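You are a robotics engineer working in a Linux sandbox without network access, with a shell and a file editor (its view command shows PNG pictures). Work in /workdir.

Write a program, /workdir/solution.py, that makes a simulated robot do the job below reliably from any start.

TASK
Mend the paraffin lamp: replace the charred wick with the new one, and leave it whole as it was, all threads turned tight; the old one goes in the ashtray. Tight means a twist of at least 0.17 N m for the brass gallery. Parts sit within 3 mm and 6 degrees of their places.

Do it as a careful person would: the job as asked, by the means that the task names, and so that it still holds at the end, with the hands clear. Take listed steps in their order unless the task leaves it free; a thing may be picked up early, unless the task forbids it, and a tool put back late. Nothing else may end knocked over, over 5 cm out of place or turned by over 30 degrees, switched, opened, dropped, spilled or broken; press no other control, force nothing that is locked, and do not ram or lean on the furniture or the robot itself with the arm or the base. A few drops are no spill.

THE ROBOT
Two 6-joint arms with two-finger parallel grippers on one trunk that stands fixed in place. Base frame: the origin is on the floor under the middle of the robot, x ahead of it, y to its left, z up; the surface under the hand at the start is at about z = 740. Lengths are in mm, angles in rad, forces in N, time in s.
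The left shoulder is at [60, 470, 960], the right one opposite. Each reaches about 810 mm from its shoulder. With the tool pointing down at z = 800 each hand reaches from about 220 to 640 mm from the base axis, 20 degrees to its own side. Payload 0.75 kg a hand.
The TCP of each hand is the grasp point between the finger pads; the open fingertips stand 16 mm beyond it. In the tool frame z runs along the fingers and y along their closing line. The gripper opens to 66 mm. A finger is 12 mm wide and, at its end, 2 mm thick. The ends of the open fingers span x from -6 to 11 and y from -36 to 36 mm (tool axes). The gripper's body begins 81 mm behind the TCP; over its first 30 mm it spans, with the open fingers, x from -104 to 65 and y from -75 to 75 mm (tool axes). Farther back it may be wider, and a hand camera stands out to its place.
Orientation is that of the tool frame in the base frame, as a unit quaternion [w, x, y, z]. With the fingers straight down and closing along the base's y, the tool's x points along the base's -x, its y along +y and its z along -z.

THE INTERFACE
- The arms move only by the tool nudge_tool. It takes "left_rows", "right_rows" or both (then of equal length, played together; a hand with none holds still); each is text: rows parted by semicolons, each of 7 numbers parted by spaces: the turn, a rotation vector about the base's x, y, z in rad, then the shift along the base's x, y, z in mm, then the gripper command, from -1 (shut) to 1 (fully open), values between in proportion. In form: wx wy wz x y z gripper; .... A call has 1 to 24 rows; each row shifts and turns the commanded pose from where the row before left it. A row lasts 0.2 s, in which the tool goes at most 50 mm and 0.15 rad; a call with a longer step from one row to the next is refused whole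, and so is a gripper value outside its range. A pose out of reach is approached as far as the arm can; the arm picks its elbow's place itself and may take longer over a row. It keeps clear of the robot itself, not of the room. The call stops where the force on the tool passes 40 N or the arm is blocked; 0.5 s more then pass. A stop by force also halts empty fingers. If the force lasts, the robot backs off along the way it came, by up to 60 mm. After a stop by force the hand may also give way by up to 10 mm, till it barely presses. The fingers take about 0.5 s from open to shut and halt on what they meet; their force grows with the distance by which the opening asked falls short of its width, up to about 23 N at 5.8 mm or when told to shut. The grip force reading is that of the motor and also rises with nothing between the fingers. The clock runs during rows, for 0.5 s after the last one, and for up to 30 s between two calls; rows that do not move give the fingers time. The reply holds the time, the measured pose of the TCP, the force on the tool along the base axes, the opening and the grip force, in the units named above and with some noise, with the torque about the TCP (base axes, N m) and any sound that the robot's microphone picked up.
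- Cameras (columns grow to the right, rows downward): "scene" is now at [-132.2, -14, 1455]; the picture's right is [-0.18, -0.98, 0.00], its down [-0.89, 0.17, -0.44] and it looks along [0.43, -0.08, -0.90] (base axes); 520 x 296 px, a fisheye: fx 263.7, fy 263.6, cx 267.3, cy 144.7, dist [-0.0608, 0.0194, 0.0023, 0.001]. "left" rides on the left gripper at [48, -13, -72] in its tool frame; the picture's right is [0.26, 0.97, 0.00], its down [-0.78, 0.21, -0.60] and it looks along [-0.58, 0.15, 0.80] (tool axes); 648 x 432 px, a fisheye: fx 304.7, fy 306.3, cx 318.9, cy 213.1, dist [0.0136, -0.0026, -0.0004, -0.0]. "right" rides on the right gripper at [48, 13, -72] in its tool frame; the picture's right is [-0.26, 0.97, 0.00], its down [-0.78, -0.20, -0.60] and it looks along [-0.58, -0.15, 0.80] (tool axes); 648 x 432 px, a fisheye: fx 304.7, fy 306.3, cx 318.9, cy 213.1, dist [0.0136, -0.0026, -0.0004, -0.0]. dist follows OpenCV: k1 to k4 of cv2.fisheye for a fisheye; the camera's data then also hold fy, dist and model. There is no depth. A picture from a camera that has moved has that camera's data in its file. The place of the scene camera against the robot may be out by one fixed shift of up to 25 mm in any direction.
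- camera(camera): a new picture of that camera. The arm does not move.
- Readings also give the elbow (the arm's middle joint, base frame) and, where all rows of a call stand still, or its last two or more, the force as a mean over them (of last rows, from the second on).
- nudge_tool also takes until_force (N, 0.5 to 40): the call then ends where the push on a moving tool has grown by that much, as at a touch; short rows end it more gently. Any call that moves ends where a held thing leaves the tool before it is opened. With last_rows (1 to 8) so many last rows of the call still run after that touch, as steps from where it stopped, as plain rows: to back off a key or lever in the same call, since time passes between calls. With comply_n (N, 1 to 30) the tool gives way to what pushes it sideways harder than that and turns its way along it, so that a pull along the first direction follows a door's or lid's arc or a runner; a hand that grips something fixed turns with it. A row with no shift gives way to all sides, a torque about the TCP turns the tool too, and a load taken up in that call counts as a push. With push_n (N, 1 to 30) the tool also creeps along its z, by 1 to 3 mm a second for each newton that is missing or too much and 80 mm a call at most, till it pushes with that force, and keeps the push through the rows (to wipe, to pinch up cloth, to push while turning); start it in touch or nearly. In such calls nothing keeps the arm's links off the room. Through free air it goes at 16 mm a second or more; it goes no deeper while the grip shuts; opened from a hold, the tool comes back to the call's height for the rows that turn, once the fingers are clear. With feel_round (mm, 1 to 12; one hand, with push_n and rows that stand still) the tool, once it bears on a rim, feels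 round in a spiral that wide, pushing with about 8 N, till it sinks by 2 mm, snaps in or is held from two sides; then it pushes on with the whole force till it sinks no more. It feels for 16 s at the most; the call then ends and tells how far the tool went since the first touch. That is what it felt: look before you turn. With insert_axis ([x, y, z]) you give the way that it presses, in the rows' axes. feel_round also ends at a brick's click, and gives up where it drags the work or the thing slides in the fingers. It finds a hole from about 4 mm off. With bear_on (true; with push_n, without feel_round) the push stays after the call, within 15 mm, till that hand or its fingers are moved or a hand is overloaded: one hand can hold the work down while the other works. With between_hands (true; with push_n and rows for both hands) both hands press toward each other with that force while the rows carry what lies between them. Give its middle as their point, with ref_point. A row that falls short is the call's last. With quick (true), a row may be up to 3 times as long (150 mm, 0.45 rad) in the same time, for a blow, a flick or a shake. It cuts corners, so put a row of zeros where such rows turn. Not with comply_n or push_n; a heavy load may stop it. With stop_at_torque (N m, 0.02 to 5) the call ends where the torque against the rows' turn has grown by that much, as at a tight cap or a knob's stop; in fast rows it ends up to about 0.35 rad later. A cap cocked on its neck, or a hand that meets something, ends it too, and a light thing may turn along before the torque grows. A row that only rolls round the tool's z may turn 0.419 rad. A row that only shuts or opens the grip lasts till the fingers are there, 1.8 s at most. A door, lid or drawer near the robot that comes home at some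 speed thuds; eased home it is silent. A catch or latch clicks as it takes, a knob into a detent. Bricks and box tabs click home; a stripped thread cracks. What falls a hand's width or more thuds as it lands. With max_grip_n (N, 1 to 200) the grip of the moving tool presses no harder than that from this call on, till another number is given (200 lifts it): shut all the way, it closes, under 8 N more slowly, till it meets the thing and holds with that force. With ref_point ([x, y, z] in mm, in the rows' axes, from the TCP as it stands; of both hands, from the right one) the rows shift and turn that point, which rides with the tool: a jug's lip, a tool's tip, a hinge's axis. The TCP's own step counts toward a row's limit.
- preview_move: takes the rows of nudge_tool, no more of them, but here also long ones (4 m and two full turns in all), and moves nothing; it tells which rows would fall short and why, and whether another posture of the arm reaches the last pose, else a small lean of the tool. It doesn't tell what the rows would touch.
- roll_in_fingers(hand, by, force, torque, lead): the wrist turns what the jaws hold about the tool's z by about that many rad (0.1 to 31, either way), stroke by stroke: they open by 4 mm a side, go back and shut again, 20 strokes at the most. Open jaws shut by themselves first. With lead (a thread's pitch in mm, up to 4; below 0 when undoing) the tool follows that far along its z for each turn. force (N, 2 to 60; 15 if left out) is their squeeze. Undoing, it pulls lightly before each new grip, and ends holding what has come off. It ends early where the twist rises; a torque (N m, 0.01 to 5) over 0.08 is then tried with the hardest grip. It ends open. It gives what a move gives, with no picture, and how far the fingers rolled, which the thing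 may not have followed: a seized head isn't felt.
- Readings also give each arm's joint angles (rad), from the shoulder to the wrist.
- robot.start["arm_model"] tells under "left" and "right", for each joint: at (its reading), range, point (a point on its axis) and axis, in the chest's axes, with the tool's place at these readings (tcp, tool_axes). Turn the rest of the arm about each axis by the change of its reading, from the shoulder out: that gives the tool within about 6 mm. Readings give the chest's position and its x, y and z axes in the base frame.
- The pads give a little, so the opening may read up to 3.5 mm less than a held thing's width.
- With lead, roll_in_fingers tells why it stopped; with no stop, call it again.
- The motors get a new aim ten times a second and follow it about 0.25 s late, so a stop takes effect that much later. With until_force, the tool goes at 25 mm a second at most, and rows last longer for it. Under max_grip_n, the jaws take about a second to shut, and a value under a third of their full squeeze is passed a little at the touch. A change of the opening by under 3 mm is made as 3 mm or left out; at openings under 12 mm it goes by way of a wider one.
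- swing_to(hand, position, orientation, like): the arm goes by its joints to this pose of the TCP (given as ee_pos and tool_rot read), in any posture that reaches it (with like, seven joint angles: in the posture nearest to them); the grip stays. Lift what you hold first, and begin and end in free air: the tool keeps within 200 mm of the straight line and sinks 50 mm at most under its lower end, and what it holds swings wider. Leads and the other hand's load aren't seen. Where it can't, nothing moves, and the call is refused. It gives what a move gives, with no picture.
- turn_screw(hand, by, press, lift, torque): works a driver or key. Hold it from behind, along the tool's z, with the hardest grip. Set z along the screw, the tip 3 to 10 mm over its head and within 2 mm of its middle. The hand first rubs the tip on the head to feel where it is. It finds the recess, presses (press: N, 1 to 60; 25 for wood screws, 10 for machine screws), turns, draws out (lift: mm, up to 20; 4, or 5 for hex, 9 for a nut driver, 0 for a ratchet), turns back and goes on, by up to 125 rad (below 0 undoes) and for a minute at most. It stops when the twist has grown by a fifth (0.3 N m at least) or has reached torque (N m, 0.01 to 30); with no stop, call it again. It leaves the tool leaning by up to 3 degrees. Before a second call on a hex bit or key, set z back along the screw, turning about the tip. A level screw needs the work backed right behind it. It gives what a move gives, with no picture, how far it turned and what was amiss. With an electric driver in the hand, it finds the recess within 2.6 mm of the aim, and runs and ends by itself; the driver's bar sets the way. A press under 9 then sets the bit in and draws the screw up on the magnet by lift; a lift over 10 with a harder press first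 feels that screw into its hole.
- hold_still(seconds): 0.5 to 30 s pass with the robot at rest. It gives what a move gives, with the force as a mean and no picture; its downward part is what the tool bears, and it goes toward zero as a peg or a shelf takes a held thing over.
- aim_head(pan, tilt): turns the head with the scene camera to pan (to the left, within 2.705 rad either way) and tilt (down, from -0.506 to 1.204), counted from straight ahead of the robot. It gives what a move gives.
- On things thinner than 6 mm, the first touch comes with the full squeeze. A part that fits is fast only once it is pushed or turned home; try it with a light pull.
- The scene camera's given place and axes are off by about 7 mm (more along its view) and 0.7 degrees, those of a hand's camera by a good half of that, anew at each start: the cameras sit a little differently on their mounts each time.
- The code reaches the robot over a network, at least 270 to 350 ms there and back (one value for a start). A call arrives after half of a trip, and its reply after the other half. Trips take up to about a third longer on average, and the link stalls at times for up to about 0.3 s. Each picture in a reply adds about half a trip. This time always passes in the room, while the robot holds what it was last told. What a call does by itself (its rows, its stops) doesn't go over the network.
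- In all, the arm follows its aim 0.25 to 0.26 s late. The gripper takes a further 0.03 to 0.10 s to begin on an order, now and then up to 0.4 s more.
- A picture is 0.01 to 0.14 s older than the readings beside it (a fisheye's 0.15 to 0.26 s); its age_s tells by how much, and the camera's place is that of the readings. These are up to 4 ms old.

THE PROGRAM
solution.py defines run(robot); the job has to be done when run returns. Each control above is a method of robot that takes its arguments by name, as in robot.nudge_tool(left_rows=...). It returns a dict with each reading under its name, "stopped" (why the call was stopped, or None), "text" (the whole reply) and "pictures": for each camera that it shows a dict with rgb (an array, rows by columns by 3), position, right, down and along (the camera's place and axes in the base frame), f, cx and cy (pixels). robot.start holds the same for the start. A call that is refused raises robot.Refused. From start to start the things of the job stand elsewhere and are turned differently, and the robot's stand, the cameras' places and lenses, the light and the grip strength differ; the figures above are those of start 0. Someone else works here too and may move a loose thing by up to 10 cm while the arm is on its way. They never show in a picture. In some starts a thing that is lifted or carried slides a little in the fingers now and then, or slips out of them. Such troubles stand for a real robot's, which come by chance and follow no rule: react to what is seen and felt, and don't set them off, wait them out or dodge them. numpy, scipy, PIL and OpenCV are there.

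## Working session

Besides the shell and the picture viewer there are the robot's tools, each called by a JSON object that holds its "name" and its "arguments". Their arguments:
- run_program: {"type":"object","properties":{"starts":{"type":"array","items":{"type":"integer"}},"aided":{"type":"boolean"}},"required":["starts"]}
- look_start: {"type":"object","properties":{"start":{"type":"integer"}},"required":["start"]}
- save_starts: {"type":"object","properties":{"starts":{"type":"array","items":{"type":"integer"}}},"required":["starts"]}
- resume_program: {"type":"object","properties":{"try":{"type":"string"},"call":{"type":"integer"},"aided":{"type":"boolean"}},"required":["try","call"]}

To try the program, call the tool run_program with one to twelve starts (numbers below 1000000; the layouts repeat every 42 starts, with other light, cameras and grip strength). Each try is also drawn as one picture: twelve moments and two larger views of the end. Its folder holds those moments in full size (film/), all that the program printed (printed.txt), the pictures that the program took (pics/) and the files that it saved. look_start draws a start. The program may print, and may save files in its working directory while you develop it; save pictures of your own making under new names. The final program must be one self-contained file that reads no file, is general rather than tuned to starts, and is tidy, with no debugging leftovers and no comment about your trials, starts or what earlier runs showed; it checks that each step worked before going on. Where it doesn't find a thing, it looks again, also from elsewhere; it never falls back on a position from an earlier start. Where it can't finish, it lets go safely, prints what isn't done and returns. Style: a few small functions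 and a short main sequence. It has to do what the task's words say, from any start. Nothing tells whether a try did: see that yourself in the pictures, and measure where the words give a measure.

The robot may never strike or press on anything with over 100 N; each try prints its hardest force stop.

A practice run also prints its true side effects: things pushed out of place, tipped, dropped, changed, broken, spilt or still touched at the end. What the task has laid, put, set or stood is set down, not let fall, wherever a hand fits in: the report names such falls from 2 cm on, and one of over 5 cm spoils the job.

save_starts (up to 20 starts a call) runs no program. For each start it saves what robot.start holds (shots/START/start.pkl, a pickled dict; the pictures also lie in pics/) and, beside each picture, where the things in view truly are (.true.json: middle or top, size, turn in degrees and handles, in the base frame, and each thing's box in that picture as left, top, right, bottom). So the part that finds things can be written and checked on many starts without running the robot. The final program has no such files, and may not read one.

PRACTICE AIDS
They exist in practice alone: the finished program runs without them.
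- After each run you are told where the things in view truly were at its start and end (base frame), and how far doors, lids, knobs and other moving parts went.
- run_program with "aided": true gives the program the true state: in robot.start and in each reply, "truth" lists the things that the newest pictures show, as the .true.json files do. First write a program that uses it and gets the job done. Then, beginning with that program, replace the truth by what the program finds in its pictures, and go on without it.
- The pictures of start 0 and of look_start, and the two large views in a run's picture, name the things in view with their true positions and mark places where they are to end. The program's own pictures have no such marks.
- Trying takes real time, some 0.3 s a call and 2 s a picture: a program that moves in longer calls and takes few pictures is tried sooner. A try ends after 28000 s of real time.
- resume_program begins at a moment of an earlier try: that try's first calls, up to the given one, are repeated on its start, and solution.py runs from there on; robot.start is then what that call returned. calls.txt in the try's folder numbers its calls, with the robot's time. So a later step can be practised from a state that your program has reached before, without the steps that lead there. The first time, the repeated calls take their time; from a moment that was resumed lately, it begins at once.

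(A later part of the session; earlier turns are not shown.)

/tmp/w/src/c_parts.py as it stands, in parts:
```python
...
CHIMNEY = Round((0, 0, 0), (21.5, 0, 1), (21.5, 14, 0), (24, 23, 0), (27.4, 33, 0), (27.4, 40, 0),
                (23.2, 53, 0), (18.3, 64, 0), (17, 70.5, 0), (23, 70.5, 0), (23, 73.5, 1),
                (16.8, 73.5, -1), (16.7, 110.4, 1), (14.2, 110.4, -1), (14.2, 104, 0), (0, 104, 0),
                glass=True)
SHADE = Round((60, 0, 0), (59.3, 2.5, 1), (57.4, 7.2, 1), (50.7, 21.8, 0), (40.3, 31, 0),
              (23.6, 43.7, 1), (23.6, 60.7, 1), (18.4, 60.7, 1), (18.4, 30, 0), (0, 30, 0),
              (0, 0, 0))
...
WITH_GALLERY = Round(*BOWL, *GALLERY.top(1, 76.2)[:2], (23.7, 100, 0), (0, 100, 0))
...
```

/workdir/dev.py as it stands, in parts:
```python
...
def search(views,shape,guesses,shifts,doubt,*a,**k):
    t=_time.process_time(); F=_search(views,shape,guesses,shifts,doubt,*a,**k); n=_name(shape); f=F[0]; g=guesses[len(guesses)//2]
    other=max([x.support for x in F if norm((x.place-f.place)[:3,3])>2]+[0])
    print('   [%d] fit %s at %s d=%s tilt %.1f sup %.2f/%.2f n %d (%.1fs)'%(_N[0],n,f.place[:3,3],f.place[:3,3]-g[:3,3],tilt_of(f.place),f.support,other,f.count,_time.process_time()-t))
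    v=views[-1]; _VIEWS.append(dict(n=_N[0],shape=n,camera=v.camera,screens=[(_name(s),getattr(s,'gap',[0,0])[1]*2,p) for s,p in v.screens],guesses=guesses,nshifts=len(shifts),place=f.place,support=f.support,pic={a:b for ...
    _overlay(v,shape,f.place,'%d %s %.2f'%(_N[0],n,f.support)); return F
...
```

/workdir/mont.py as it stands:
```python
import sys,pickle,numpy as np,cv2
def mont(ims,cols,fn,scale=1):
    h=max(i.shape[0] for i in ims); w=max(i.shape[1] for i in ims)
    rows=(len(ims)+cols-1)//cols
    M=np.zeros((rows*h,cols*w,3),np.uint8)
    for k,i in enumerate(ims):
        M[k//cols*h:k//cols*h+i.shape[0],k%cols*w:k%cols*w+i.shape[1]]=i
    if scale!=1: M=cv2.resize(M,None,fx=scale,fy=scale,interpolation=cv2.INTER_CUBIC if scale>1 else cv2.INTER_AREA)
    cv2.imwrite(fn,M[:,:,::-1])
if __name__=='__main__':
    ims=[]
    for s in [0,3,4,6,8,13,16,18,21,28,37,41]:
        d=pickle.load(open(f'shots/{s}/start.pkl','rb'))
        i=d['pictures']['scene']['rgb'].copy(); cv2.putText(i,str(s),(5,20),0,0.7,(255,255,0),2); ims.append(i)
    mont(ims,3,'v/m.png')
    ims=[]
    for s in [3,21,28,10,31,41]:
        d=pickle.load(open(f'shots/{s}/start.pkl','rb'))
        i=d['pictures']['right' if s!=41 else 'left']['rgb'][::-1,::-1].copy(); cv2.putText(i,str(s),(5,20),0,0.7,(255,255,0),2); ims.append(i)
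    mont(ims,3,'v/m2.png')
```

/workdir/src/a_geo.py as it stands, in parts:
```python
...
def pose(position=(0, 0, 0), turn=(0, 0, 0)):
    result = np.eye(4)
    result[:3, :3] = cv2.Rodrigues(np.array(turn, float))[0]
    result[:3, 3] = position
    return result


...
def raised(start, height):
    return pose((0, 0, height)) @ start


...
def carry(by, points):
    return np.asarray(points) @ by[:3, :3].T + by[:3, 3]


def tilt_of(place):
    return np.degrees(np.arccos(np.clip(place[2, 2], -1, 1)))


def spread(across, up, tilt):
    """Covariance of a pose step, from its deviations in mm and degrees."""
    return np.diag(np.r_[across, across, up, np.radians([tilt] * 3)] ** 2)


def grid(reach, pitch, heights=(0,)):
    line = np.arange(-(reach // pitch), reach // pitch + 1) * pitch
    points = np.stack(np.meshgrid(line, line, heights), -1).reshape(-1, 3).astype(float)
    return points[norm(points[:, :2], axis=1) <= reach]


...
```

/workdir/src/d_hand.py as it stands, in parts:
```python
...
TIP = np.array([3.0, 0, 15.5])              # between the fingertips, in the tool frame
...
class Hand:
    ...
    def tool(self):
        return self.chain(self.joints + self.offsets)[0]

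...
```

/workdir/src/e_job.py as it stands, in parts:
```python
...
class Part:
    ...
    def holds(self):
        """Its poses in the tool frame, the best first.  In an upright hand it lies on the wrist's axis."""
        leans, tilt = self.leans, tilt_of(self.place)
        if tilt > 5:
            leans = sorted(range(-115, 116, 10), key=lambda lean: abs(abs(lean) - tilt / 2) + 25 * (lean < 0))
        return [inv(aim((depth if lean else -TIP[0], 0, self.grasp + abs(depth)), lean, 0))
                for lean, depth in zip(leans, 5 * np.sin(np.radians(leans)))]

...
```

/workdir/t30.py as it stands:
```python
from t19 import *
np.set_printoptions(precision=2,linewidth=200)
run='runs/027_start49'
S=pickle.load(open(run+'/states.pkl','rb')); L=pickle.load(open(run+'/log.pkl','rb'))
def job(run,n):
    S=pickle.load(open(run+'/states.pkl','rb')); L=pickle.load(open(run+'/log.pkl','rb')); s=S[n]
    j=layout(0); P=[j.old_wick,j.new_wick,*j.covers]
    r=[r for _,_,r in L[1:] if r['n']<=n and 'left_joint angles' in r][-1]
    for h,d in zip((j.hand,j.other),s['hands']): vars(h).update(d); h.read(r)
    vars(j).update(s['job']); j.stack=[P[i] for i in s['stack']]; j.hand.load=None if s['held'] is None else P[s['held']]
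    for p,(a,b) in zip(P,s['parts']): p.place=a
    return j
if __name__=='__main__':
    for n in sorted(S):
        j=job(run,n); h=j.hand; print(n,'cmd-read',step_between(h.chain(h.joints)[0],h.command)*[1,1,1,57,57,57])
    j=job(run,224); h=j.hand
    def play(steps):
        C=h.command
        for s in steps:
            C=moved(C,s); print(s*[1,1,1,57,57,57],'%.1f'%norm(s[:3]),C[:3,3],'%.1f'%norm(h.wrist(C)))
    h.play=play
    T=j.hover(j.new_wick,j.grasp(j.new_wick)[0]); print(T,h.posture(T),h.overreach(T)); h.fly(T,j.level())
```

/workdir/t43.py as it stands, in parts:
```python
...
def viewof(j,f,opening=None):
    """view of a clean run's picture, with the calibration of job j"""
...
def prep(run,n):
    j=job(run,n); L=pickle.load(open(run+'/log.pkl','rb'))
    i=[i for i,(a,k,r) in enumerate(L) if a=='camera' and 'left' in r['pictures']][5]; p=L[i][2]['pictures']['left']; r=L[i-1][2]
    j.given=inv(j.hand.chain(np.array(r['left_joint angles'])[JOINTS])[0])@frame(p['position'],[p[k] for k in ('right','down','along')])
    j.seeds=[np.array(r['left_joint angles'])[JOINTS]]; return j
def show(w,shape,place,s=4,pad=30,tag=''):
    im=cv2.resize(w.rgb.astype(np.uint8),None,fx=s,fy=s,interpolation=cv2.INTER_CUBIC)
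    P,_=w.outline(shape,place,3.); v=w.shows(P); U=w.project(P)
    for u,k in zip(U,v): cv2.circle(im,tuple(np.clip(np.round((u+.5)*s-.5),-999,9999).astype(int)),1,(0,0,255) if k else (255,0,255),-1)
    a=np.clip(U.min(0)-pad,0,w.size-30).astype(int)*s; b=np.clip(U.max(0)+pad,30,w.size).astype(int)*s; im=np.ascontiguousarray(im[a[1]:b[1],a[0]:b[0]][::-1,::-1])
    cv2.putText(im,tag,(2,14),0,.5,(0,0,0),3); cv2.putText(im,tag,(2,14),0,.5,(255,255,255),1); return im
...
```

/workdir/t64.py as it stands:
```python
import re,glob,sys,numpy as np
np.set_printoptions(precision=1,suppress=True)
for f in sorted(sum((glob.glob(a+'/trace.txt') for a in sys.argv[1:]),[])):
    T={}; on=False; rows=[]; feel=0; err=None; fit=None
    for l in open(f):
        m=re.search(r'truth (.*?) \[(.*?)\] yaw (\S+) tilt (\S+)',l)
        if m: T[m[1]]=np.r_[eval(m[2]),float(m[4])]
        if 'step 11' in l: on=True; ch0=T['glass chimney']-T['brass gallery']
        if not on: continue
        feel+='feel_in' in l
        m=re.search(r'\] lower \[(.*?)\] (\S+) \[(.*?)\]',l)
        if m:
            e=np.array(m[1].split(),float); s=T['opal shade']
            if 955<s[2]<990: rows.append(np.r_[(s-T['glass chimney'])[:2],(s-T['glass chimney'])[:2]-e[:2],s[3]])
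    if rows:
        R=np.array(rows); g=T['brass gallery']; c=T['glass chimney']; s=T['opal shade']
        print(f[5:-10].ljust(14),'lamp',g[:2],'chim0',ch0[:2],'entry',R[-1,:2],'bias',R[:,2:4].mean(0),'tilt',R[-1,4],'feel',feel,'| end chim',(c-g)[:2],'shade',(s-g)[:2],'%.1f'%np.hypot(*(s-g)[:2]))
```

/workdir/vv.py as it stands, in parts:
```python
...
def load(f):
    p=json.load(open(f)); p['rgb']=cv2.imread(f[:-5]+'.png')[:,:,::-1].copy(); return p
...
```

{"name": "run_program", "arguments": {"starts": [123,117,124,119,33,16,39,81,4,114,120,35], "aided": true}}

```text
start 123: the program ran to its end; ended at 658 s after 409 calls; force stops 0; side effects: none; picture: runs/040_start123/film.png
truly, at the start (base frame, mm): wick middle [364.0, 26.0, 769.0], turned 48.0 degrees; glass chimney middle [470.0, 130.0, 903.0], turned -90.0 degrees; opal shade middle [470.0, 130.0, 915.0], turned -90.0 degrees; brass gallery middle [470.0, 130.0, 843.0], turned -90.0 degrees; dish top [444.0, -97.0, 753.0], turned -158.0 degrees; ashtray middle [444.0, -97.0, 758.0], turned -158.0 degrees; lamp font middle [470.0, 130.0, 795.0], turned -90.0 degrees; lamp board middle [450.0, 130.0, 756.0], turned -90.0 degrees
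truly, at the end (base frame, mm): glass chimney middle [469.0, 129.0, 903.0], turned -86.0 degrees; opal shade middle [468.0, 129.0, 915.0], turned -90.0 degrees; brass gallery middle [470.0, 130.0, 843.0], turned 44.0 degrees; charred wick middle [427.0, -80.0, 773.0], turned -105.0 degrees; dish top [444.0, -98.0, 753.0], turned -158.0 degrees; lamp font middle [470.0, 130.0, 795.0], turned -90.0 degrees; lamp board middle [450.0, 130.0, 756.0], turned -90.0 degrees; ashtray middle [444.0, -98.0, 758.0], turned -158.0 degrees
real time 1029 cpu 33 sim 658

start 117: the program ran to its end; ended at 668 s after 424 calls; force stops 0; side effects: none; picture: runs/040_start117/film.png
truly, at the start (base frame, mm): wick middle [320.0, -64.0, 769.0], turned 63.0 degrees; glass chimney middle [470.0, 80.0, 903.0], turned -90.0 degrees; opal shade middle [470.0, 80.0, 915.0], turned -90.0 degrees; brass gallery middle [470.0, 80.0, 843.0], turned -90.0 degrees; dish top [380.0, -180.0, 753.0], turned -90.0 degrees; lamp font middle [470.0, 80.0, 795.0], turned -90.0 degrees; lamp board middle [450.0, 80.0, 756.0], turned -90.0 degrees; ashtray middle [380.0, -180.0, 758.0], turned -90.0 degrees
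truly, at the end (base frame, mm): glass chimney middle [471.0, 86.0, 903.0], turned -90.0 degrees; opal shade middle [471.0, 86.0, 915.0], turned -91.0 degrees; brass gallery middle [471.0, 85.0, 843.0], turned 51.0 degrees; charred wick middle [375.0, -164.0, 773.0], turned -87.0 degrees; dish top [380.0, -180.0, 753.0], turned -90.0 degrees; ashtray middle [380.0, -180.0, 758.0], turned -90.0 degrees
real time 1047 cpu 32 sim 668

start 124: the program ran to its end; ended at 646 s after 413 calls; force stops 0; side effects: none; picture: runs/040_start124/film.png
truly, at the start (base frame, mm): wick middle [382.0, 65.0, 769.0], turned 37.0 degrees; glass chimney middle [470.0, 180.0, 903.0], turned -90.0 degrees; opal shade middle [470.0, 180.0, 915.0], turned -90.0 degrees; brass gallery middle [470.0, 180.0, 843.0], turned -90.0 degrees; dish top [342.0, -23.0, 753.0], turned -171.0 degrees; ashtray middle [342.0, -23.0, 758.0], turned -171.0 degrees; lamp font middle [470.0, 180.0, 795.0], turned -90.0 degrees; lamp board middle [450.0, 180.0, 756.0], turned -90.0 degrees
truly, at the end (base frame, mm): glass chimney middle [471.0, 179.0, 903.0], turned -89.0 degrees; opal shade middle [470.0, 179.0, 915.0], turned -92.0 degrees; brass gallery middle [470.0, 180.0, 843.0], turned 42.0 degrees; charred wick middle [329.0, -4.0, 773.0], turned -116.0 degrees; dish top [342.0, -23.0, 753.0], turned -171.0 degrees; lamp font middle [470.0, 180.0, 795.0], turned -90.0 degrees; lamp board middle [450.0, 180.0, 756.0], turned -90.0 degrees
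real time 987 cpu 33 sim 646

start 119: the program ran to its end; ended at 670 s after 411 calls; force stops 0; side effects: none; picture: runs/040_start119/film.png
truly, at the start (base frame, mm): wick middle [329.0, -8.0, 769.0], turned -150.0 degrees; glass chimney middle [470.0, 80.0, 903.0], turned -90.0 degrees; opal shade middle [470.0, 80.0, 915.0], turned -90.0 degrees; brass gallery middle [470.0, 80.0, 843.0], turned -90.0 degrees; dish top [490.0, -104.0, 753.0], turned -123.0 degrees; ashtray middle [490.0, -104.0, 758.0], turned -123.0 degrees; lamp font middle [470.0, 80.0, 795.0], turned -90.0 degrees; lamp board middle [450.0, 80.0, 756.0], turned -90.0 degrees
truly, at the end (base frame, mm): glass chimney middle [469.0, 81.0, 903.0], turned -89.0 degrees; opal shade middle [468.0, 81.0, 915.0], turned -96.0 degrees; brass gallery middle [470.0, 80.0, 843.0], turned 41.0 degrees; charred wick middle [485.0, -96.0, 773.0], turned -84.0 degrees; dish top [490.0, -104.0, 753.0], turned -123.0 degrees
real time 1071 cpu 32 sim 670

start 33: the program ran to its end; ended at 681 s after 416 calls; force stops 0; side effects: none; picture: runs/040_start33/film.png
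truly, at the start (base frame, mm): wick middle [320.0, -64.0, 769.0], turned 63.0 degrees; glass chimney middle [470.0, 80.0, 903.0], turned -90.0 degrees; opal shade middle [470.0, 80.0, 915.0], turned -90.0 degrees; dish top [380.0, -180.0, 753.0], turned -90.0 degrees; ashtray middle [380.0, -180.0, 758.0], turned -90.0 degrees; lamp font middle [470.0, 80.0, 795.0], turned -90.0 degrees; lamp board middle [450.0, 80.0, 756.0], turned -90.0 degrees
truly, at the end (base frame, mm): glass chimney middle [469.0, 81.0, 903.0], turned -90.0 degrees; opal shade middle [470.0, 81.0, 915.0], turned -67.0 degrees; charred wick middle [374.0, -167.0, 773.0], turned -99.0 degrees; dish top [380.0, -180.0, 753.0], turned -90.0 degrees; ashtray middle [380.0, -180.0, 758.0], turned -90.0 degrees
real time 1104 cpu 33 sim 680

start 16: the program ran to its end; ended at 647 s after 404 calls; force stops 0; side effects: none; picture: runs/040_start16/film.png
truly, at the start (base frame, mm): wick middle [503.0, -51.0, 769.0], turned 97.0 degrees; glass chimney middle [470.0, 80.0, 903.0], turned -90.0 degrees; opal shade middle [470.0, 80.0, 915.0], turned -90.0 degrees; brass gallery middle [470.0, 80.0, 843.0], turned -90.0 degrees; dish top [350.0, -127.0, 753.0], turned 34.0 degrees; ashtray middle [350.0, -127.0, 758.0], turned 34.0 degrees; lamp font middle [470.0, 80.0, 795.0], turned -90.0 degrees; lamp board middle [450.0, 80.0, 756.0], turned -90.0 degrees
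truly, at the end (base frame, mm): burner cone middle [470.0, 79.0, 854.0], turned -89.0 degrees; glass chimney middle [470.0, 79.0, 903.0], turned -89.0 degrees; opal shade middle [470.0, 78.0, 915.0], turned -92.0 degrees; brass gallery middle [470.0, 80.0, 843.0], turned 41.0 degrees; charred wick middle [341.0, -108.0, 773.0], turned -109.0 degrees; dish top [350.0, -127.0, 753.0], turned 34.0 degrees; ashtray middle [350.0, -127.0, 758.0], turned 34.0 degrees
real time 988 cpu 32 sim 646

start 39: the program ran to its end; ended at 664 s after 410 calls; force stops 0; side effects: none; picture: runs/040_start39/film.png
truly, at the start (base frame, mm): wick middle [364.0, 26.0, 769.0], turned 48.0 degrees; glass chimney middle [470.0, 130.0, 903.0], turned -90.0 degrees; opal shade middle [470.0, 130.0, 915.0], turned -90.0 degrees; brass gallery middle [470.0, 130.0, 843.0], turned -90.0 degrees; dish top [444.0, -97.0, 753.0], turned -158.0 degrees; ashtray middle [444.0, -97.0, 758.0], turned -158.0 degrees; lamp font middle [470.0, 130.0, 795.0], turned -90.0 degrees; lamp board middle [450.0, 130.0, 756.0], turned -90.0 degrees
truly, at the end (base frame, mm): burner cone middle [468.0, 130.0, 854.0], turned -87.0 degrees; glass chimney middle [468.0, 129.0, 903.0], turned -89.0 degrees; opal shade middle [466.0, 128.0, 915.0], turned -91.0 degrees; brass gallery middle [468.0, 130.0, 843.0], turned 44.0 degrees; charred wick middle [429.0, -79.0, 773.0], turned -107.0 degrees; dish top [444.0, -97.0, 753.0], turned -158.0 degrees; lamp font middle [468.0, 130.0, 795.0], turned -91.0 degrees; lamp board middle [450.0, 130.0, 756.0], turned -90.0 degrees; ashtray middle [444.0, -97.0, 758.0], turned -158.0 degrees
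real time 1039 cpu 33 sim 664

start 81: the program ran to its end; ended at 628 s after 396 calls; force stops 0; side effects: none; picture: runs/040_start81/film.png
truly, at the start (base frame, mm): wick middle [364.0, 26.0, 769.0], turned 48.0 degrees; glass chimney middle [470.0, 130.0, 903.0], turned -90.0 degrees; opal shade middle [470.0, 130.0, 915.0], turned -90.0 degrees; brass gallery middle [470.0, 130.0, 843.0], turned -90.0 degrees; dish top [444.0, -97.0, 753.0], turned -158.0 degrees; ashtray middle [444.0, -97.0, 758.0], turned -158.0 degrees; lamp font middle [470.0, 130.0, 795.0], turned -90.0 degrees; lamp board middle [450.0, 130.0, 756.0], turned -90.0 degrees
truly, at the end (base frame, mm): burner cone middle [470.0, 129.0, 854.0], turned -88.0 degrees; glass chimney middle [470.0, 128.0, 903.0], turned -88.0 degrees; opal shade middle [469.0, 127.0, 915.0], turned -90.0 degrees; brass gallery middle [470.0, 130.0, 843.0], turned 45.0 degrees; charred wick middle [428.0, -78.0, 773.0], turned -106.0 degrees; dish top [444.0, -97.0, 753.0], turned -158.0 degrees; lamp font middle [470.0, 130.0, 795.0], turned -90.0 degrees; lamp board middle [450.0, 130.0, 756.0], turned -90.0 degrees; ashtray middle [444.0, -97.0, 758.0], turned -158.0 degrees
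real time 986 cpu 32 sim 628

start 4: the program ran to its end; ended at 689 s after 416 calls; force stops 0; side effects: none; picture: runs/040_start4/film.png
truly, at the start (base frame, mm): glass chimney middle [470.0, 80.0, 903.0], turned -90.0 degrees; opal shade middle [470.0, 80.0, 915.0], turned -90.0 degrees; brass gallery middle [470.0, 80.0, 843.0], turned -90.0 degrees; dish top [386.0, -157.0, 753.0], turned -5.0 degrees; ashtray middle [386.0, -157.0, 758.0], turned -5.0 degrees; lamp font middle [470.0, 80.0, 795.0], turned -90.0 degrees; lamp board middle [450.0, 80.0, 756.0], turned -90.0 degrees
truly, at the end (base frame, mm): glass chimney middle [465.0, 80.0, 903.0], turned -91.0 degrees; opal shade middle [464.0, 80.0, 915.0], turned -90.0 degrees; charred wick middle [375.0, -137.0, 773.0], turned -107.0 degrees; dish top [386.0, -158.0, 753.0], turned -5.0 degrees; ashtray middle [386.0, -158.0, 758.0], turned -5.0 degrees
real time 1064 cpu 30 sim 689

start 114: the program ran to its end; ended at 632 s after 414 calls; force stops 0; side effects: none; picture: runs/040_start114/film.png
truly, at the start (base frame, mm): wick middle [467.0, 78.0, 769.0], turned 95.0 degrees; glass chimney middle [470.0, 180.0, 903.0], turned -90.0 degrees; opal shade middle [470.0, 180.0, 915.0], turned -90.0 degrees; brass gallery middle [470.0, 180.0, 843.0], turned -90.0 degrees; dish top [380.0, -80.0, 753.0], turned -90.0 degrees; lamp font middle [470.0, 180.0, 795.0], turned -90.0 degrees; lamp board middle [450.0, 180.0, 756.0], turned -90.0 degrees; ashtray middle [380.0, -80.0, 758.0], turned -90.0 degrees
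truly, at the end (base frame, mm): glass chimney middle [471.0, 179.0, 903.0], turned -83.0 degrees; opal shade middle [471.0, 179.0, 915.0], turned -93.0 degrees; brass gallery middle [470.0, 180.0, 843.0], turned 32.0 degrees; charred wick middle [371.0, -62.0, 773.0], turned -114.0 degrees; dish top [380.0, -81.0, 753.0], turned -90.0 degrees; lamp font middle [470.0, 180.0, 795.0], turned -90.0 degrees; lamp board middle [450.0, 180.0, 756.0], turned -90.0 degrees; ashtray middle [380.0, -81.0, 758.0], turned -90.0 degrees
the left hand was stopped in row 4 (left hand): the held thing left the tool; the commanded pose is now the measured one
real time 981 cpu 32 sim 632

start 120: the program ran to its end; ended at 639 s after 412 calls; force stops 0; side effects: none; picture: runs/040_start120/film.png
truly, at the start (base frame, mm): wick middle [472.0, -20.0, 769.0], turned 25.0 degrees; glass chimney middle [470.0, 130.0, 903.0], turned -90.0 degrees; opal shade middle [470.0, 130.0, 915.0], turned -90.0 degrees; dish top [358.0, -99.0, 753.0], turned -54.0 degrees; lamp font middle [470.0, 130.0, 795.0], turned -90.0 degrees; ashtray middle [358.0, -99.0, 758.0], turned -54.0 degrees; lamp board middle [450.0, 130.0, 756.0], turned -90.0 degrees
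truly, at the end (base frame, mm): burner cone middle [470.0, 129.0, 854.0], turned -88.0 degrees; glass chimney middle [471.0, 129.0, 903.0], turned -88.0 degrees; opal shade middle [471.0, 127.0, 915.0], turned -90.0 degrees; brass gallery middle [470.0, 130.0, 843.0], turned 41.0 degrees; charred wick middle [347.0, -78.0, 773.0], turned -112.0 degrees; dish top [358.0, -99.0, 753.0], turned -54.0 degrees; lamp font middle [470.0, 130.0, 795.0], turned -90.0 degrees; ashtray middle [358.0, -99.0, 758.0], turned -54.0 degrees; lamp board middle [450.0, 130.0, 756.0], turned -90.0 degrees
real time 1000 cpu 33 sim 639

start 35: the program ran to its end; ended at 628 s after 400 calls; force stops 0; side effects: none; picture: runs/040_start35/film.png
truly, at the start (base frame, mm): wick middle [329.0, -8.0, 769.0], turned -150.0 degrees; glass chimney middle [470.0, 80.0, 903.0], turned -90.0 degrees; opal shade middle [470.0, 80.0, 915.0], turned -90.0 degrees; dish top [490.0, -104.0, 753.0], turned -123.0 degrees; ashtray middle [490.0, -104.0, 758.0], turned -123.0 degrees; lamp font middle [470.0, 80.0, 795.0], turned -90.0 degrees; lamp board middle [450.0, 80.0, 756.0], turned -90.0 degrees
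truly, at the end (base frame, mm): glass chimney middle [470.0, 80.0, 903.0], turned -90.0 degrees; opal shade middle [470.0, 80.0, 915.0], turned -92.0 degrees; charred wick middle [481.0, -90.0, 773.0], turned -83.0 degrees; dish top [490.0, -104.0, 753.0], turned -123.0 degrees
real time 987 cpu 32 sim 628
```

```bash
cd /workdir && python t64.py 'runs/040_*' | cut -c1-170; grep -E "^cal|fit (CHIMNEY|WITH_GALLERY|SHADE)" runs/040_start123/trace.txt | tail -12 | cut -c1-130; grep ^cal runs/040_start123/trace.txt; python - <<'E'
import pickle
print([(n,s['step']) for n,s in pickle.load(open('/workdir/runs/040_start123/states.pkl','rb')).items()][-8:])
E
```

```text
040_start114   lamp [470. 180.] chim0 [ 1. -1.] entry [-2.  0.] bias [-0.9  0.3] tilt 0.0 feel 0 | end chim [ 1. -1.] shade [ 1. -1.] 1.4
040_start117   lamp [471.  85.] chim0 [0. 1.] entry [0. 0.] bias [-0.3 -0.1] tilt 1.0 feel 0 | end chim [0. 1.] shade [0. 1.] 1.0
040_start119   lamp [470.  80.] chim0 [-1.  1.] entry [0. 0.] bias [-0.3 -0.8] tilt 1.0 feel 0 | end chim [-1.  1.] shade [-2.  1.] 2.2
040_start120   lamp [470. 130.] chim0 [ 1. -1.] entry [-1. -1.] bias [-0.2 -1.2] tilt 0.0 feel 0 | end chim [ 1. -1.] shade [ 1. -3.] 3.2
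040_start123   lamp [470. 130.] chim0 [-1.  0.] entry [-1.  1.] bias [-0.5  1. ] tilt 0.0 feel 0 | end chim [-1. -1.] shade [-2. -1.] 2.2
040_start124   lamp [470. 180.] chim0 [ 1. -1.] entry [-1.  0.] bias [-0.6 -0.2] tilt 1.0 feel 0 | end chim [ 1. -1.] shade [ 0. -1.] 1.0
040_start16    lamp [470.  80.] chim0 [ 0. -1.] entry [0. 1.] bias [-0.2  0. ] tilt 1.0 feel 0 | end chim [ 0. -1.] shade [ 0. -2.] 2.0
040_start33    lamp [470.  80.] chim0 [0. 0.] entry [1. 1.] bias [-0.1  0.4] tilt 1.0 feel 0 | end chim [-1.  1.] shade [0. 1.] 1.0
040_start35    lamp [470.  79.] chim0 [1. 1.] entry [-1.  0.] bias [-1.1 -0.3] tilt 0.0 feel 0 | end chim [0. 1.] shade [0. 1.] 1.0
040_start39    lamp [468. 130.] chim0 [ 0. -1.] entry [-1.  0.] bias [-0.6  0.1] tilt 0.0 feel 0 | end chim [ 0. -1.] shade [-2. -2.] 2.8
040_start4     lamp [466.  80.] chim0 [-1.  0.] entry [0. 1.] bias [0.1 0.8] tilt 0.0 feel 0 | end chim [-1.  0.] shade [-2.  0.] 2.0
040_start81    lamp [470. 130.] chim0 [ 0. -2.] entry [-1.  0.] bias [-0.7  0. ] tilt 0.0 feel 0 | end chim [ 0. -2.] shade [-1. -3.] 3.2
   [68] fit WITH_GALLERY at [468.8 131.1 748.3] d=[ 0.9  2.4 -0.8] tilt 0.1 sup 0.60/0.37 n 527 (0.3s)
   [337] fit CHIMNEY at [538.4 466.7 750.7] d=[ 0.7 -0.1  0.5] tilt 0.5 sup 0.65/0.00 n 385 (0.2s)
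   [350] fit CHIMNEY at [471.5 129.1 879.5] d=[1.  1.1 1.5] tilt 1.0 sup 0.50/0.42 n 469 (0.3s)
   [350] fit WITH_GALLERY at [467.4 130.1 748.1] d=[-1.8  0.2 -0.9] tilt 0.2 sup 0.57/0.30 n 310 (0.3s)
   [365] fit CHIMNEY at [466.4 131.4 847.6] d=[-1.   1.3  0.5] tilt 0.4 sup 0.63/0.00 n 397 (0.2s)
   [365] fit CHIMNEY at [466.3 131.4 847.6] d=[-1.1  1.3  0.5] tilt 0.4 sup 0.62/0.00 n 399 (0.4s)
   [368] fit SHADE at [378.6 454.9 748.3] d=[ 0.9  0.1 -0.1] tilt 0.4 sup 0.68/0.57 n 526 (0.3s)
   [380] fit SHADE at [511.7 337.9 976.1] d=[-0.2  0.1  0.8] tilt 1.7 sup 0.67/0.00 n 630 (0.4s)
   [380] fit WITH_GALLERY at [467.3 125.7 746.2] d=[-0.1 -4.5 -1.9] tilt 0.2 sup 0.54/0.54 n 271 (0.2s)
   [382] fit SHADE at [469.8 131.3 968.7] d=[-0.   0.   0.1] tilt 0.7 sup 0.66/0.00 n 630 (0.4s)
   [407] fit SHADE at [466.4 129.9 883.3] d=[-0.6 -1.3 -0.3] tilt 0.2 sup 0.68/0.55 n 549 (0.3s)
   [407] fit SHADE at [466.4 129.9 883.3] d=[-0.6 -1.3 -0.3] tilt 0.2 sup 0.68/0.54 n 549 (0.4s)
cal left off [0. 0. 0. 0. 0. 0.] mount [ 5.5 -4.4 -0.6 -0.1  0.4  0.4] lamp [468.1 130.2 747. ] n 4 cost 7.8
[(212, 8), (241, 9), (244, 9), (282, 9), (334, 10), (337, 10), (365, 11), (368, 11)]
```

```bash
cd /workdir && cat > t65.py <<'E'
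from t43 import *
np.set_printoptions(precision=1,suppress=True)
j=prep('runs/040_start123',368); P='runs/039_start123/pics/%03d_left.json'; ims=[]; h=j.hand
print('lamp',j.lamp[:3,3])
def rep(n,w,S,f): 
    print(n,_n(S),f.place[:3,3],'top',carry(f.place,(0,0,S.height)),'tilt %.1f sup %.2f n %d'%(tilt_of(f.place),f.support,f.count),f.sure); ims.append(show(w,S,f.place,3,15,'%d %.2f'%(n,f.support)))
_n=lambda S:[k for k,v in globals().items() if v is S][0]
w=viewof(j,P%392,32)
rep(392,w,WITH_GALLERY,search([w],WITH_GALLERY,[j.lamp],grid(8,1.2,np.arange(-4,5,2)),spread(3,2,1),2)[0])
w=viewof(j,P%409,66); goal=raised(j.lamp,99)
shifts=grid(9,1.25,np.arange(-8,14,2))
for G,t in (([goal],1),([goal@pose(turn=turn) for turn in grid(.25,.1)],2)):
    F=search([w],CHIMNEY,G,shifts,spread(3,3,t),2,3); rep(409,w,CHIMNEY,F[0]); print('   others',[(carry(f.place,(0,0,110.4)),round(f.support,2)) for f in F[1:]])
rep(409,w,WITH_GALLERY,search([w],WITH_GALLERY,[j.lamp],grid(8,1.2,np.arange(-4,5,2)),spread(3,2,1),2)[0])
for n in (424,426,444,446,493,496,514,516):
    w=viewof(j,P%n,45.8); hold=j.covers[3].holds()[1]
    piv=[h.tool@pose(TIP,(0,a,0))@pose(-TIP)@hold for a in np.radians(np.arange(-16,17,2))]
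    sh=np.array([*product(np.arange(-8,8.1,.8),[0],range(-5,14))])
    f=search([w],SHADE,piv,sh@h.tool[:3,:3].T,spread(3,3,3),2.5)[0]; H=inv(h.tool)@f.place
    if n in (426,446,496,516): rep(n,w,SHADE,f); print('    hold',H[:3,3],H[:3,2]*57.3)
    else:
        w.screens.append((SHADE,f.place)); rep(n,w,WITH_GALLERY,search([w],WITH_GALLERY,[j.lamp],grid(8,1.2,np.arange(-4,5,2)),spread(3,2,1),2)[0])
mont(ims,6,'v/a.png')
E
timeout 400 python t65.py
```

```text
lamp [467.4 130.1 748.1]
392 WITH_GALLERY [467.9 129.7 749.3] top [467.8 129.6 862.1] tilt 0.1 sup 0.53 n 313 True
409 CHIMNEY [467.3 129.3 847.2] top [467.4 129.4 957.6] tilt 0.1 sup 0.63 n 375 True
   others [(array([467.4, 129.5, 957.8]), np.float64(0.63)), (array([467.4, 129.4, 957.7]), np.float64(0.63))]
409 CHIMNEY [466.9 129.3 847.4] top [467.3 129.5 957.8] tilt 0.3 sup 0.63 n 375 True
   others [(array([467.4, 129.4, 957.6]), np.float64(0.63)), (array([467.4, 129.4, 957.7]), np.float64(0.63))]
409 WITH_GALLERY [467.  129.5 748.9] top [467.8 130.  861.6] tilt 0.5 sup 0.50 n 302 True
424 WITH_GALLERY [467.9 126.  749.4] top [467.2 126.  862.2] tilt 0.4 sup 0.54 n 271 True
426 SHADE [469.6 125.9 965.8] top [ 469.   125.  1026.5] tilt 1.0 sup 0.67 n 628 True
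    hold [17.2 -0.  60.9] [-15.2  -0.1 -55.3]
444 WITH_GALLERY [467.6 126.1 749.8] top [467.7 125.9 862.6] tilt 0.1 sup 0.52 n 240 True
446 SHADE [468.2 125.9 965.3] top [ 468.   124.7 1026. ] tilt 1.1 sup 0.64 n 618 True
    hold [24.5  1.  58.2] [-23.4  -1.2 -52.3]
493 WITH_GALLERY [468.6 124.4 746.1] top [468.1 123.1 858.9] tilt 0.7 sup 0.57 n 268 True
496 SHADE [467.6 125.  965.5] top [ 467.6  124.6 1026.2] tilt 0.4 sup 0.66 n 636 True
    hold [14.4  0.3 60.7] [-14.7  -0.4 -55.4]
514 WITH_GALLERY [468.7 124.4 746.1] top [468.3 123.4 858.9] tilt 0.6 sup 0.53 n 242 True
516 SHADE [469.1 126.7 967.1] top [ 468.3  126.2 1027.8] tilt 0.9 sup 0.64 n 624 True
    hold [19.5  0.2 59.4] [-20.5  -0.3 -53.5]
```

View /workdir/v/a.png

```text
read_image /workdir/v/a.png failed: ret.returncode=1, ret.stderr=b'convert: the picture is 5454x1638 pixels; each side may be at most 4096\n'
```

```bash
cd /workdir && for r in runs/037_* runs/040_* runs/029_*; do awk '/step 11/,0' $r/trace.txt | grep -m1 "fit WITH_GALLERY" | sed 's/.*d=//' | cut -d']' -f1 | tr -d '['; done | awk '{printf "%.1f/%.1f ", sqrt($1*$1+$2*$2), $3} END {print ""}'; for s in 120 81 39; do echo "--- $s"; awk '/step 10/,0' runs/040_start$s/trace.txt | grep -vE "truth (burner|charred|wick|brass|lamp)" > /tmp/x; grep -B12 -m1 "put_on" /tmp/x | cut -c1-120; grep -m1 "fit WITH_GALLERY" /tmp/x | cut -c1-100; tail -24 /tmp/x | cut -c1-120; done
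```

```text
3.4/-3.7 0.8/0.1 3.8/-3.2 3.0/-3.7 2.3/-3.8 0.4/-4.0 1.1/-3.1 1.2/-5.1 1.7/-4.1 3.8/-4.3 1.5/-3.0 2.2/-4.1 1.0/-4.1 1.1/-3.3 1.8/-2.6 4.5/-1.9 1.1/-4.3 2.3/-3.0 0.5/-4.3 2.5/-3.9 4.1/-3.7 1.8/-2.9 3.0/1.1 2.6/-4.5 1.5/-3.5 1.1/-4.0 1.3/-1.1 2.0/-3.9 2.4/-3.2 2.9/-3.5 1.7/0.1 1.9/1.1 
--- 120
      [360] lower [ 0.2 -0.2  5.2] 0.0 [3.4, -2.6, 3.5]
      [361] truth glass chimney [470.0, 129.0, 904.0] yaw -88.0 tilt 1 foot 849.0
      [361] lower [-0.7  0.6  0.9] 0.0 [3.8, -3.8, 3.2]
      [362] lower [-0.3  0.2  0.7] 1.6 [1.3, -1.6, 2.1]
      [363] truth glass chimney [471.0, 129.0, 903.0] yaw -88.0 tilt 0 foot 847.0
      [363] lower [ 0.2 -0.2 -0.4] 0.0 [4.4, -3.5, 5.3]
      [364] truth glass chimney [471.0, 129.0, 903.0] yaw -88.0 tilt 1 foot 847.0
      [364] lower [ 1.1 -0.9  0.5] 2.7 [6.2, -6.1, 7.9]
   [366] lower -> 0.5 foot [468.8 128.2 848.7] z [  8.8  -6.8 -56.2] j6 0.002 w 31.9 F [3.2, -3.4, 2.3] T [0.14, 0.19, 0
      [367] truth glass chimney [471.0, 129.0, 903.0] yaw -88.0 tilt 0 foot 848.0
   [369] fit CHIMNEY at [468.6 128.2 847.9] d=[ 1.5 -0.7 -0.3] tilt 0.1 sup 0.69/0.00 n 364 (0.3s)
   [369] fit CHIMNEY at [468.6 128.3 847.9] d=[ 1.5 -0.7 -0.3] tilt 0.1 sup 0.69/0.00 n 364 (0.4s)
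   [369] put_on foot [471.7 126.9 983.7] z [  8.9  -6.8 -56.2] j6 0.000 w 66.1 F [-0.3, 0.1, -1.0] T [-0.09, -0.06, 0.07
   [353] fit WITH_GALLERY at [467.1 128.9 749.2] d=[-0.3 -0.7 -1.5] tilt 0.2 sup 0.55/0.27 n 305 (0.
      [397] truth opal shade [470.0, 128.0, 944.0] yaw -90.0 tilt 0 foot 914.0
      [397] lower [-0.2 -0.2 29.1] 0.0 [2.0, -0.7, 2.5]
      [398] truth opal shade [470.0, 128.0, 939.0] yaw -90.0 tilt 0 foot 908.0
      [398] lower [-1.   0.5 23.7] 0.0 [0.6, -1.3, 2.4]
      [399] truth opal shade [470.0, 128.0, 933.0] yaw -90.0 tilt 1 foot 902.0
      [399] lower [ 0.  -0.1 18.7] 0.0 [2.2, -0.4, 4.2]
      [400] truth opal shade [471.0, 128.0, 928.0] yaw -90.0 tilt 1 foot 897.0
      [400] lower [ 0.  -0.1 12.7] 0.0 [1.4, -0.5, 2.6]
      [401] truth opal shade [470.0, 129.0, 923.0] yaw -90.0 tilt 1 foot 892.0
      [401] lower [0.2 0.3 8. ] 0.0 [1.6, -0.5, 2.9]
      [402] truth opal shade [470.0, 129.0, 917.0] yaw -90.0 tilt 1 foot 887.0
      [402] lower [-0.1  0.6  1.9] 0.0 [1.8, -1.6, 4.0]
      [403] truth opal shade [470.0, 128.0, 915.0] yaw -90.0 tilt 1 foot 885.0
      [403] lower [0.  0.4 0.7] 0.0 [1.4, -0.7, 4.0]
      [404] lower [0.3 0.2 0.2] 1.3 [1.3, 0.1, 5.6]
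      [405] truth opal shade [471.0, 128.0, 915.0] yaw -90.0 tilt 1 foot 884.0
      [405] lower [ 0.9 -0.3  0.4] 3.3 [1.6, -0.7, 7.7]
      [407] truth opal shade [472.0, 127.0, 915.0] yaw -90.0 tilt 1 foot 884.0
   [407] lower -> 0.4 foot [468.8 126.5 884.6] z [ 12.8 -10.6 -54.8] j6 0.002 w 46.0 F [4.2, -2.1, 2.6] T [0.16, 0.12, -
      [408] truth opal shade [471.0, 127.0, 915.0] yaw -90.0 tilt 0 foot 885.0
   [410] fit SHADE at [468.5 127.2 883.6] d=[ 0.1 -1.2 -1.1] tilt 0.2 sup 0.70/0.00 n 510 (0.3s)
   [410] fit SHADE at [468.5 127.2 883.6] d=[ 0.1 -1.2 -1.1] tilt 0.2 sup 0.70/0.39 n 510 (0.5s)
   [410] put_on foot [469.5 126.2 965. ] z [ 12.7 -10.3 -54.9] j6 0.000 w 66.1 F [7.0, -5.8, 1.1] T [0.07, 0.14, -0.03]
real time 1000 cpu 33 sim 639
--- 81
      [343] truth glass chimney [469.0, 129.0, 905.0] yaw -88.0 tilt 1 foot 849.0
      [343] lower [-0.4 -0.2  2.2] 0.0 [2.4, -3.2, 3.3]
      [344] truth glass chimney [469.0, 129.0, 903.0] yaw -88.0 tilt 1 foot 848.0
      [344] lower [-0.3 -0.2  0.4] 0.0 [4.3, -3.1, 4.0]
      [345] lower [-0.1 -0.4  0.1] 1.5 [4.7, -4.5, 4.6]
      [346] truth glass chimney [470.0, 129.0, 903.0] yaw -88.0 tilt 1 foot 848.0
      [346] lower [ 0.3 -0.8  0.2] 3.4 [5.7, -4.6, 8.1]
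      [347] truth glass chimney [470.0, 128.0, 903.0] yaw -88.0 tilt 1 foot 848.0
   [348] lower -> 0.2 foot [468.5 128.6 848.8] z [  7.1  -6.7 -56.5] j6 0.026 w 32.4 F [8.9, -6.7, 4.4] T [0.18, 0.13, 0
      [349] truth glass chimney [470.0, 128.0, 903.0] yaw -88.0 tilt 0 foot 848.0
   [351] fit CHIMNEY at [468.5 128.3 848. ] d=[ 1.  -1.6 -1. ] tilt 0.2 sup 0.66/0.00 n 364 (0.2s)
   [351] fit CHIMNEY at [468.5 128.3 848.1] d=[ 1.  -1.5 -1. ] tilt 0.2 sup 0.66/0.00 n 364 (0.4s)
   [351] put_on foot [469.4 128.8 981.3] z [  6.8  -6.5 -56.5] j6 0.024 w 66.0 F [-6.8, 6.8, -5.3] T [-0.12, -0.08, 0.0]
   [333] fit WITH_GALLERY at [467.5 129.9 750. ] d=[-1.6  0.1 -0. ] tilt 0.1 sup 0.58/0.31 n 310 (0.
      [379] lower [-0.5 -0.1 31. ] 0.0 [1.6, -0.6, 2.9]
      [380] truth opal shade [469.0, 128.0, 940.0] yaw -90.0 tilt 0 foot 909.0
      [380] lower [-0.2  0.2 23.4] 0.0 [0.8, -0.1, 3.1]
      [381] truth opal shade [468.0, 128.0, 934.0] yaw -90.0 tilt 0 foot 903.0
      [381] lower [-0.4  0.4 18.3] 0.0 [2.5, 0.0, 2.7]
      [382] truth opal shade [469.0, 128.0, 928.0] yaw -90.0 tilt 1 foot 897.0
      [382] lower [ 0.1 -0.1 12. ] 0.0 [3.8, -1.2, 3.7]
      [383] truth opal shade [469.0, 127.0, 922.0] yaw -90.0 tilt 1 foot 892.0
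      [383] lower [-0.2  0.1  5.9] 0.0 [1.1, -0.3, 3.5]
      [384] truth opal shade [469.0, 127.0, 918.0] yaw -90.0 tilt 1 foot 887.0
      [384] lower [ 0.5 -0.6  3.3] 0.0 [1.5, -1.2, 3.5]
      [385] truth opal shade [469.0, 127.0, 917.0] yaw -90.0 tilt 1 foot 886.0
      [385] lower [ 0.2 -0.3  1.1] 0.0 [1.6, -0.5, 2.9]
      [386] truth opal shade [469.0, 127.0, 915.0] yaw -90.0 tilt 1 foot 884.0
      [386] lower [ 0.3 -0.4 -0.7] 0.0 [0.5, 0.9, 4.7]
      [387] truth opal shade [469.0, 127.0, 915.0] yaw -90.0 tilt 0 foot 884.0
      [387] lower [ 0.3 -0.4 -0.7] 1.8 [-0.4, 2.1, 5.3]
      [388] lower [ 0.9 -0.9 -0.6] 3.8 [3.3, -1.2, 7.3]
      [389] lower [ 1.2 -1.2 -1. ] 5.3 [-1.5, 3.4, 6.0]
   [391] lower -> -1.0 foot [469.1 127.7 883.9] z [ 12.6  -9.6 -55.1] j6 0.044 w 46.2 F [1.6, -1.3, 3.3] T [0.07, 0.16, 
   [394] fit SHADE at [468.  126.9 884.6] d=[-0.3 -1.7 -0.9] tilt 0.1 sup 0.71/0.55 n 541 (0.3s)
   [394] fit SHADE at [468.  126.9 884.6] d=[-0.3 -1.7 -1. ] tilt 0.0 sup 0.71/0.55 n 541 (0.5s)
   [394] put_on foot [467.9 126.2 964.6] z [ 12.   -9.4 -55.2] j6 0.044 w 66.0 F [8.2, -7.1, 1.6] T [0.11, 0.06, -0.03]
real time 986 cpu 32 sim 628
--- 39
      [357] lower [-1.1  0.   9. ] 1.3 [0.5, -0.9, 3.4]
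      [358] truth glass chimney [468.0, 129.0, 908.0] yaw -89.0 tilt 0 foot 853.0
      [358] lower [ 0.2 -1.   4.2] 0.0 [1.0, -0.7, 3.0]
      [359] truth glass chimney [467.0, 130.0, 904.0] yaw -89.0 tilt 0 foot 849.0
      [359] lower [-1.4  0.3  0.2] 0.0 [2.2, -1.5, 3.3]
      [360] truth glass chimney [467.0, 130.0, 903.0] yaw -89.0 tilt 0 foot 848.0
      [360] lower [-0.8 -0.2 -1.8] 0.0 [-1.7, 1.8, 2.9]
      [361] truth glass chimney [468.0, 129.0, 903.0] yaw -89.0 tilt 0 foot 848.0
      [361] lower [ 1.3 -1.9 -1.8] 1.8 [7.3, -6.2, 9.5]
   [363] lower -> -1.8 foot [468.  128.5 848.5] z [  7.6  -6.8 -56.4] j6 0.023 w 32.2 F [-0.2, 1.1, -0.9] T [-0.16, -0.1
   [366] fit CHIMNEY at [466.2 129.1 847.9] d=[-0.4 -1.4 -1.4] tilt 0.2 sup 0.64/0.00 n 375 (0.2s)
   [366] fit CHIMNEY at [466.1 129.3 848. ] d=[-0.5 -1.3 -1.2] tilt 0.2 sup 0.64/0.00 n 375 (0.3s)
   [366] put_on foot [468.4 126.7 981.4] z [  7.2  -6.9 -56.4] j6 0.023 w 65.9 F [4.8, -4.3, 0.3] T [0.07, 0.14, 0.04]
   [349] fit WITH_GALLERY at [466.2 130.  750.4] d=[-1.  -1.4  2.2] tilt 0.0 sup 0.60/0.33 n 311 (0.
      [395] lower [-0.1 -0.1 20.4] 0.0 [0.6, 0.3, 3.1]
      [396] truth opal shade [467.0, 129.0, 931.0] yaw -91.0 tilt 1 foot 900.0
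      [396] lower [-0.4  0.2 14.4] 0.0 [1.3, -0.6, 3.2]
      [397] truth opal shade [467.0, 128.0, 925.0] yaw -91.0 tilt 1 foot 894.0
      [397] lower [-0.1 -0.   8.8] 0.0 [1.0, -0.8, 3.3]
      [398] truth opal shade [467.0, 128.0, 920.0] yaw -91.0 tilt 1 foot 889.0
      [398] lower [ 0.1 -0.3  3.5] 0.0 [1.7, 0.0, 3.3]
      [399] truth opal shade [467.0, 128.0, 918.0] yaw -91.0 tilt 1 foot 887.0
      [399] lower [ 0.3 -0.4  2.1] 0.0 [2.1, -0.9, 2.9]
      [400] truth opal shade [467.0, 128.0, 916.0] yaw -91.0 tilt 1 foot 885.0
      [400] lower [ 0.2 -0.4 -1.1] 0.0 [1.5, -0.2, 3.3]
      [401] truth opal shade [467.0, 128.0, 915.0] yaw -91.0 tilt 1 foot 884.0
      [401] lower [ 0.5 -0.6 -1.9] 0.0 [2.8, -2.5, 5.2]
      [402] truth opal shade [467.0, 128.0, 915.0] yaw -91.0 tilt 0 foot 884.0
      [402] lower [ 0.5 -0.7 -2.4] 1.3 [4.9, -3.3, 7.2]
      [403] truth glass chimney [468.0, 128.0, 903.0] yaw -89.0 tilt 0 foot 848.0
      [403] lower [ 1.  -1.1 -2.3] 3.1 [5.4, -3.5, 10.3]
      [405] truth glass chimney [468.0, 129.0, 903.0] yaw -89.0 tilt 0 foot 848.0
      [405] truth opal shade [466.0, 128.0, 915.0] yaw -91.0 tilt 0 foot 884.0
   [405] lower -> -2.3 foot [466.5 129.  883.7] z [ 12.1  -9.5 -55.2] j6 0.037 w 45.9 F [-3.3, 3.7, -0.7] T [-0.03, 0.01
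   [408] fit SHADE at [465.2 129.1 883.5] d=[-1.3 -0.2 -2.2] tilt 0.2 sup 0.66/0.53 n 548 (0.3s)
   [408] fit SHADE at [465.2 129.1 883.5] d=[-1.3 -0.2 -2.3] tilt 0.2 sup 0.66/0.53 n 548 (0.4s)
   [408] put_on foot [467.8 126.6 965.1] z [ 11.7  -9.2 -55.3] j6 0.037 w 65.9 F [8.2, -6.3, 1.7] T [-0.08, -0.02, -0.06
real time 1039 cpu 33 sim 664
```

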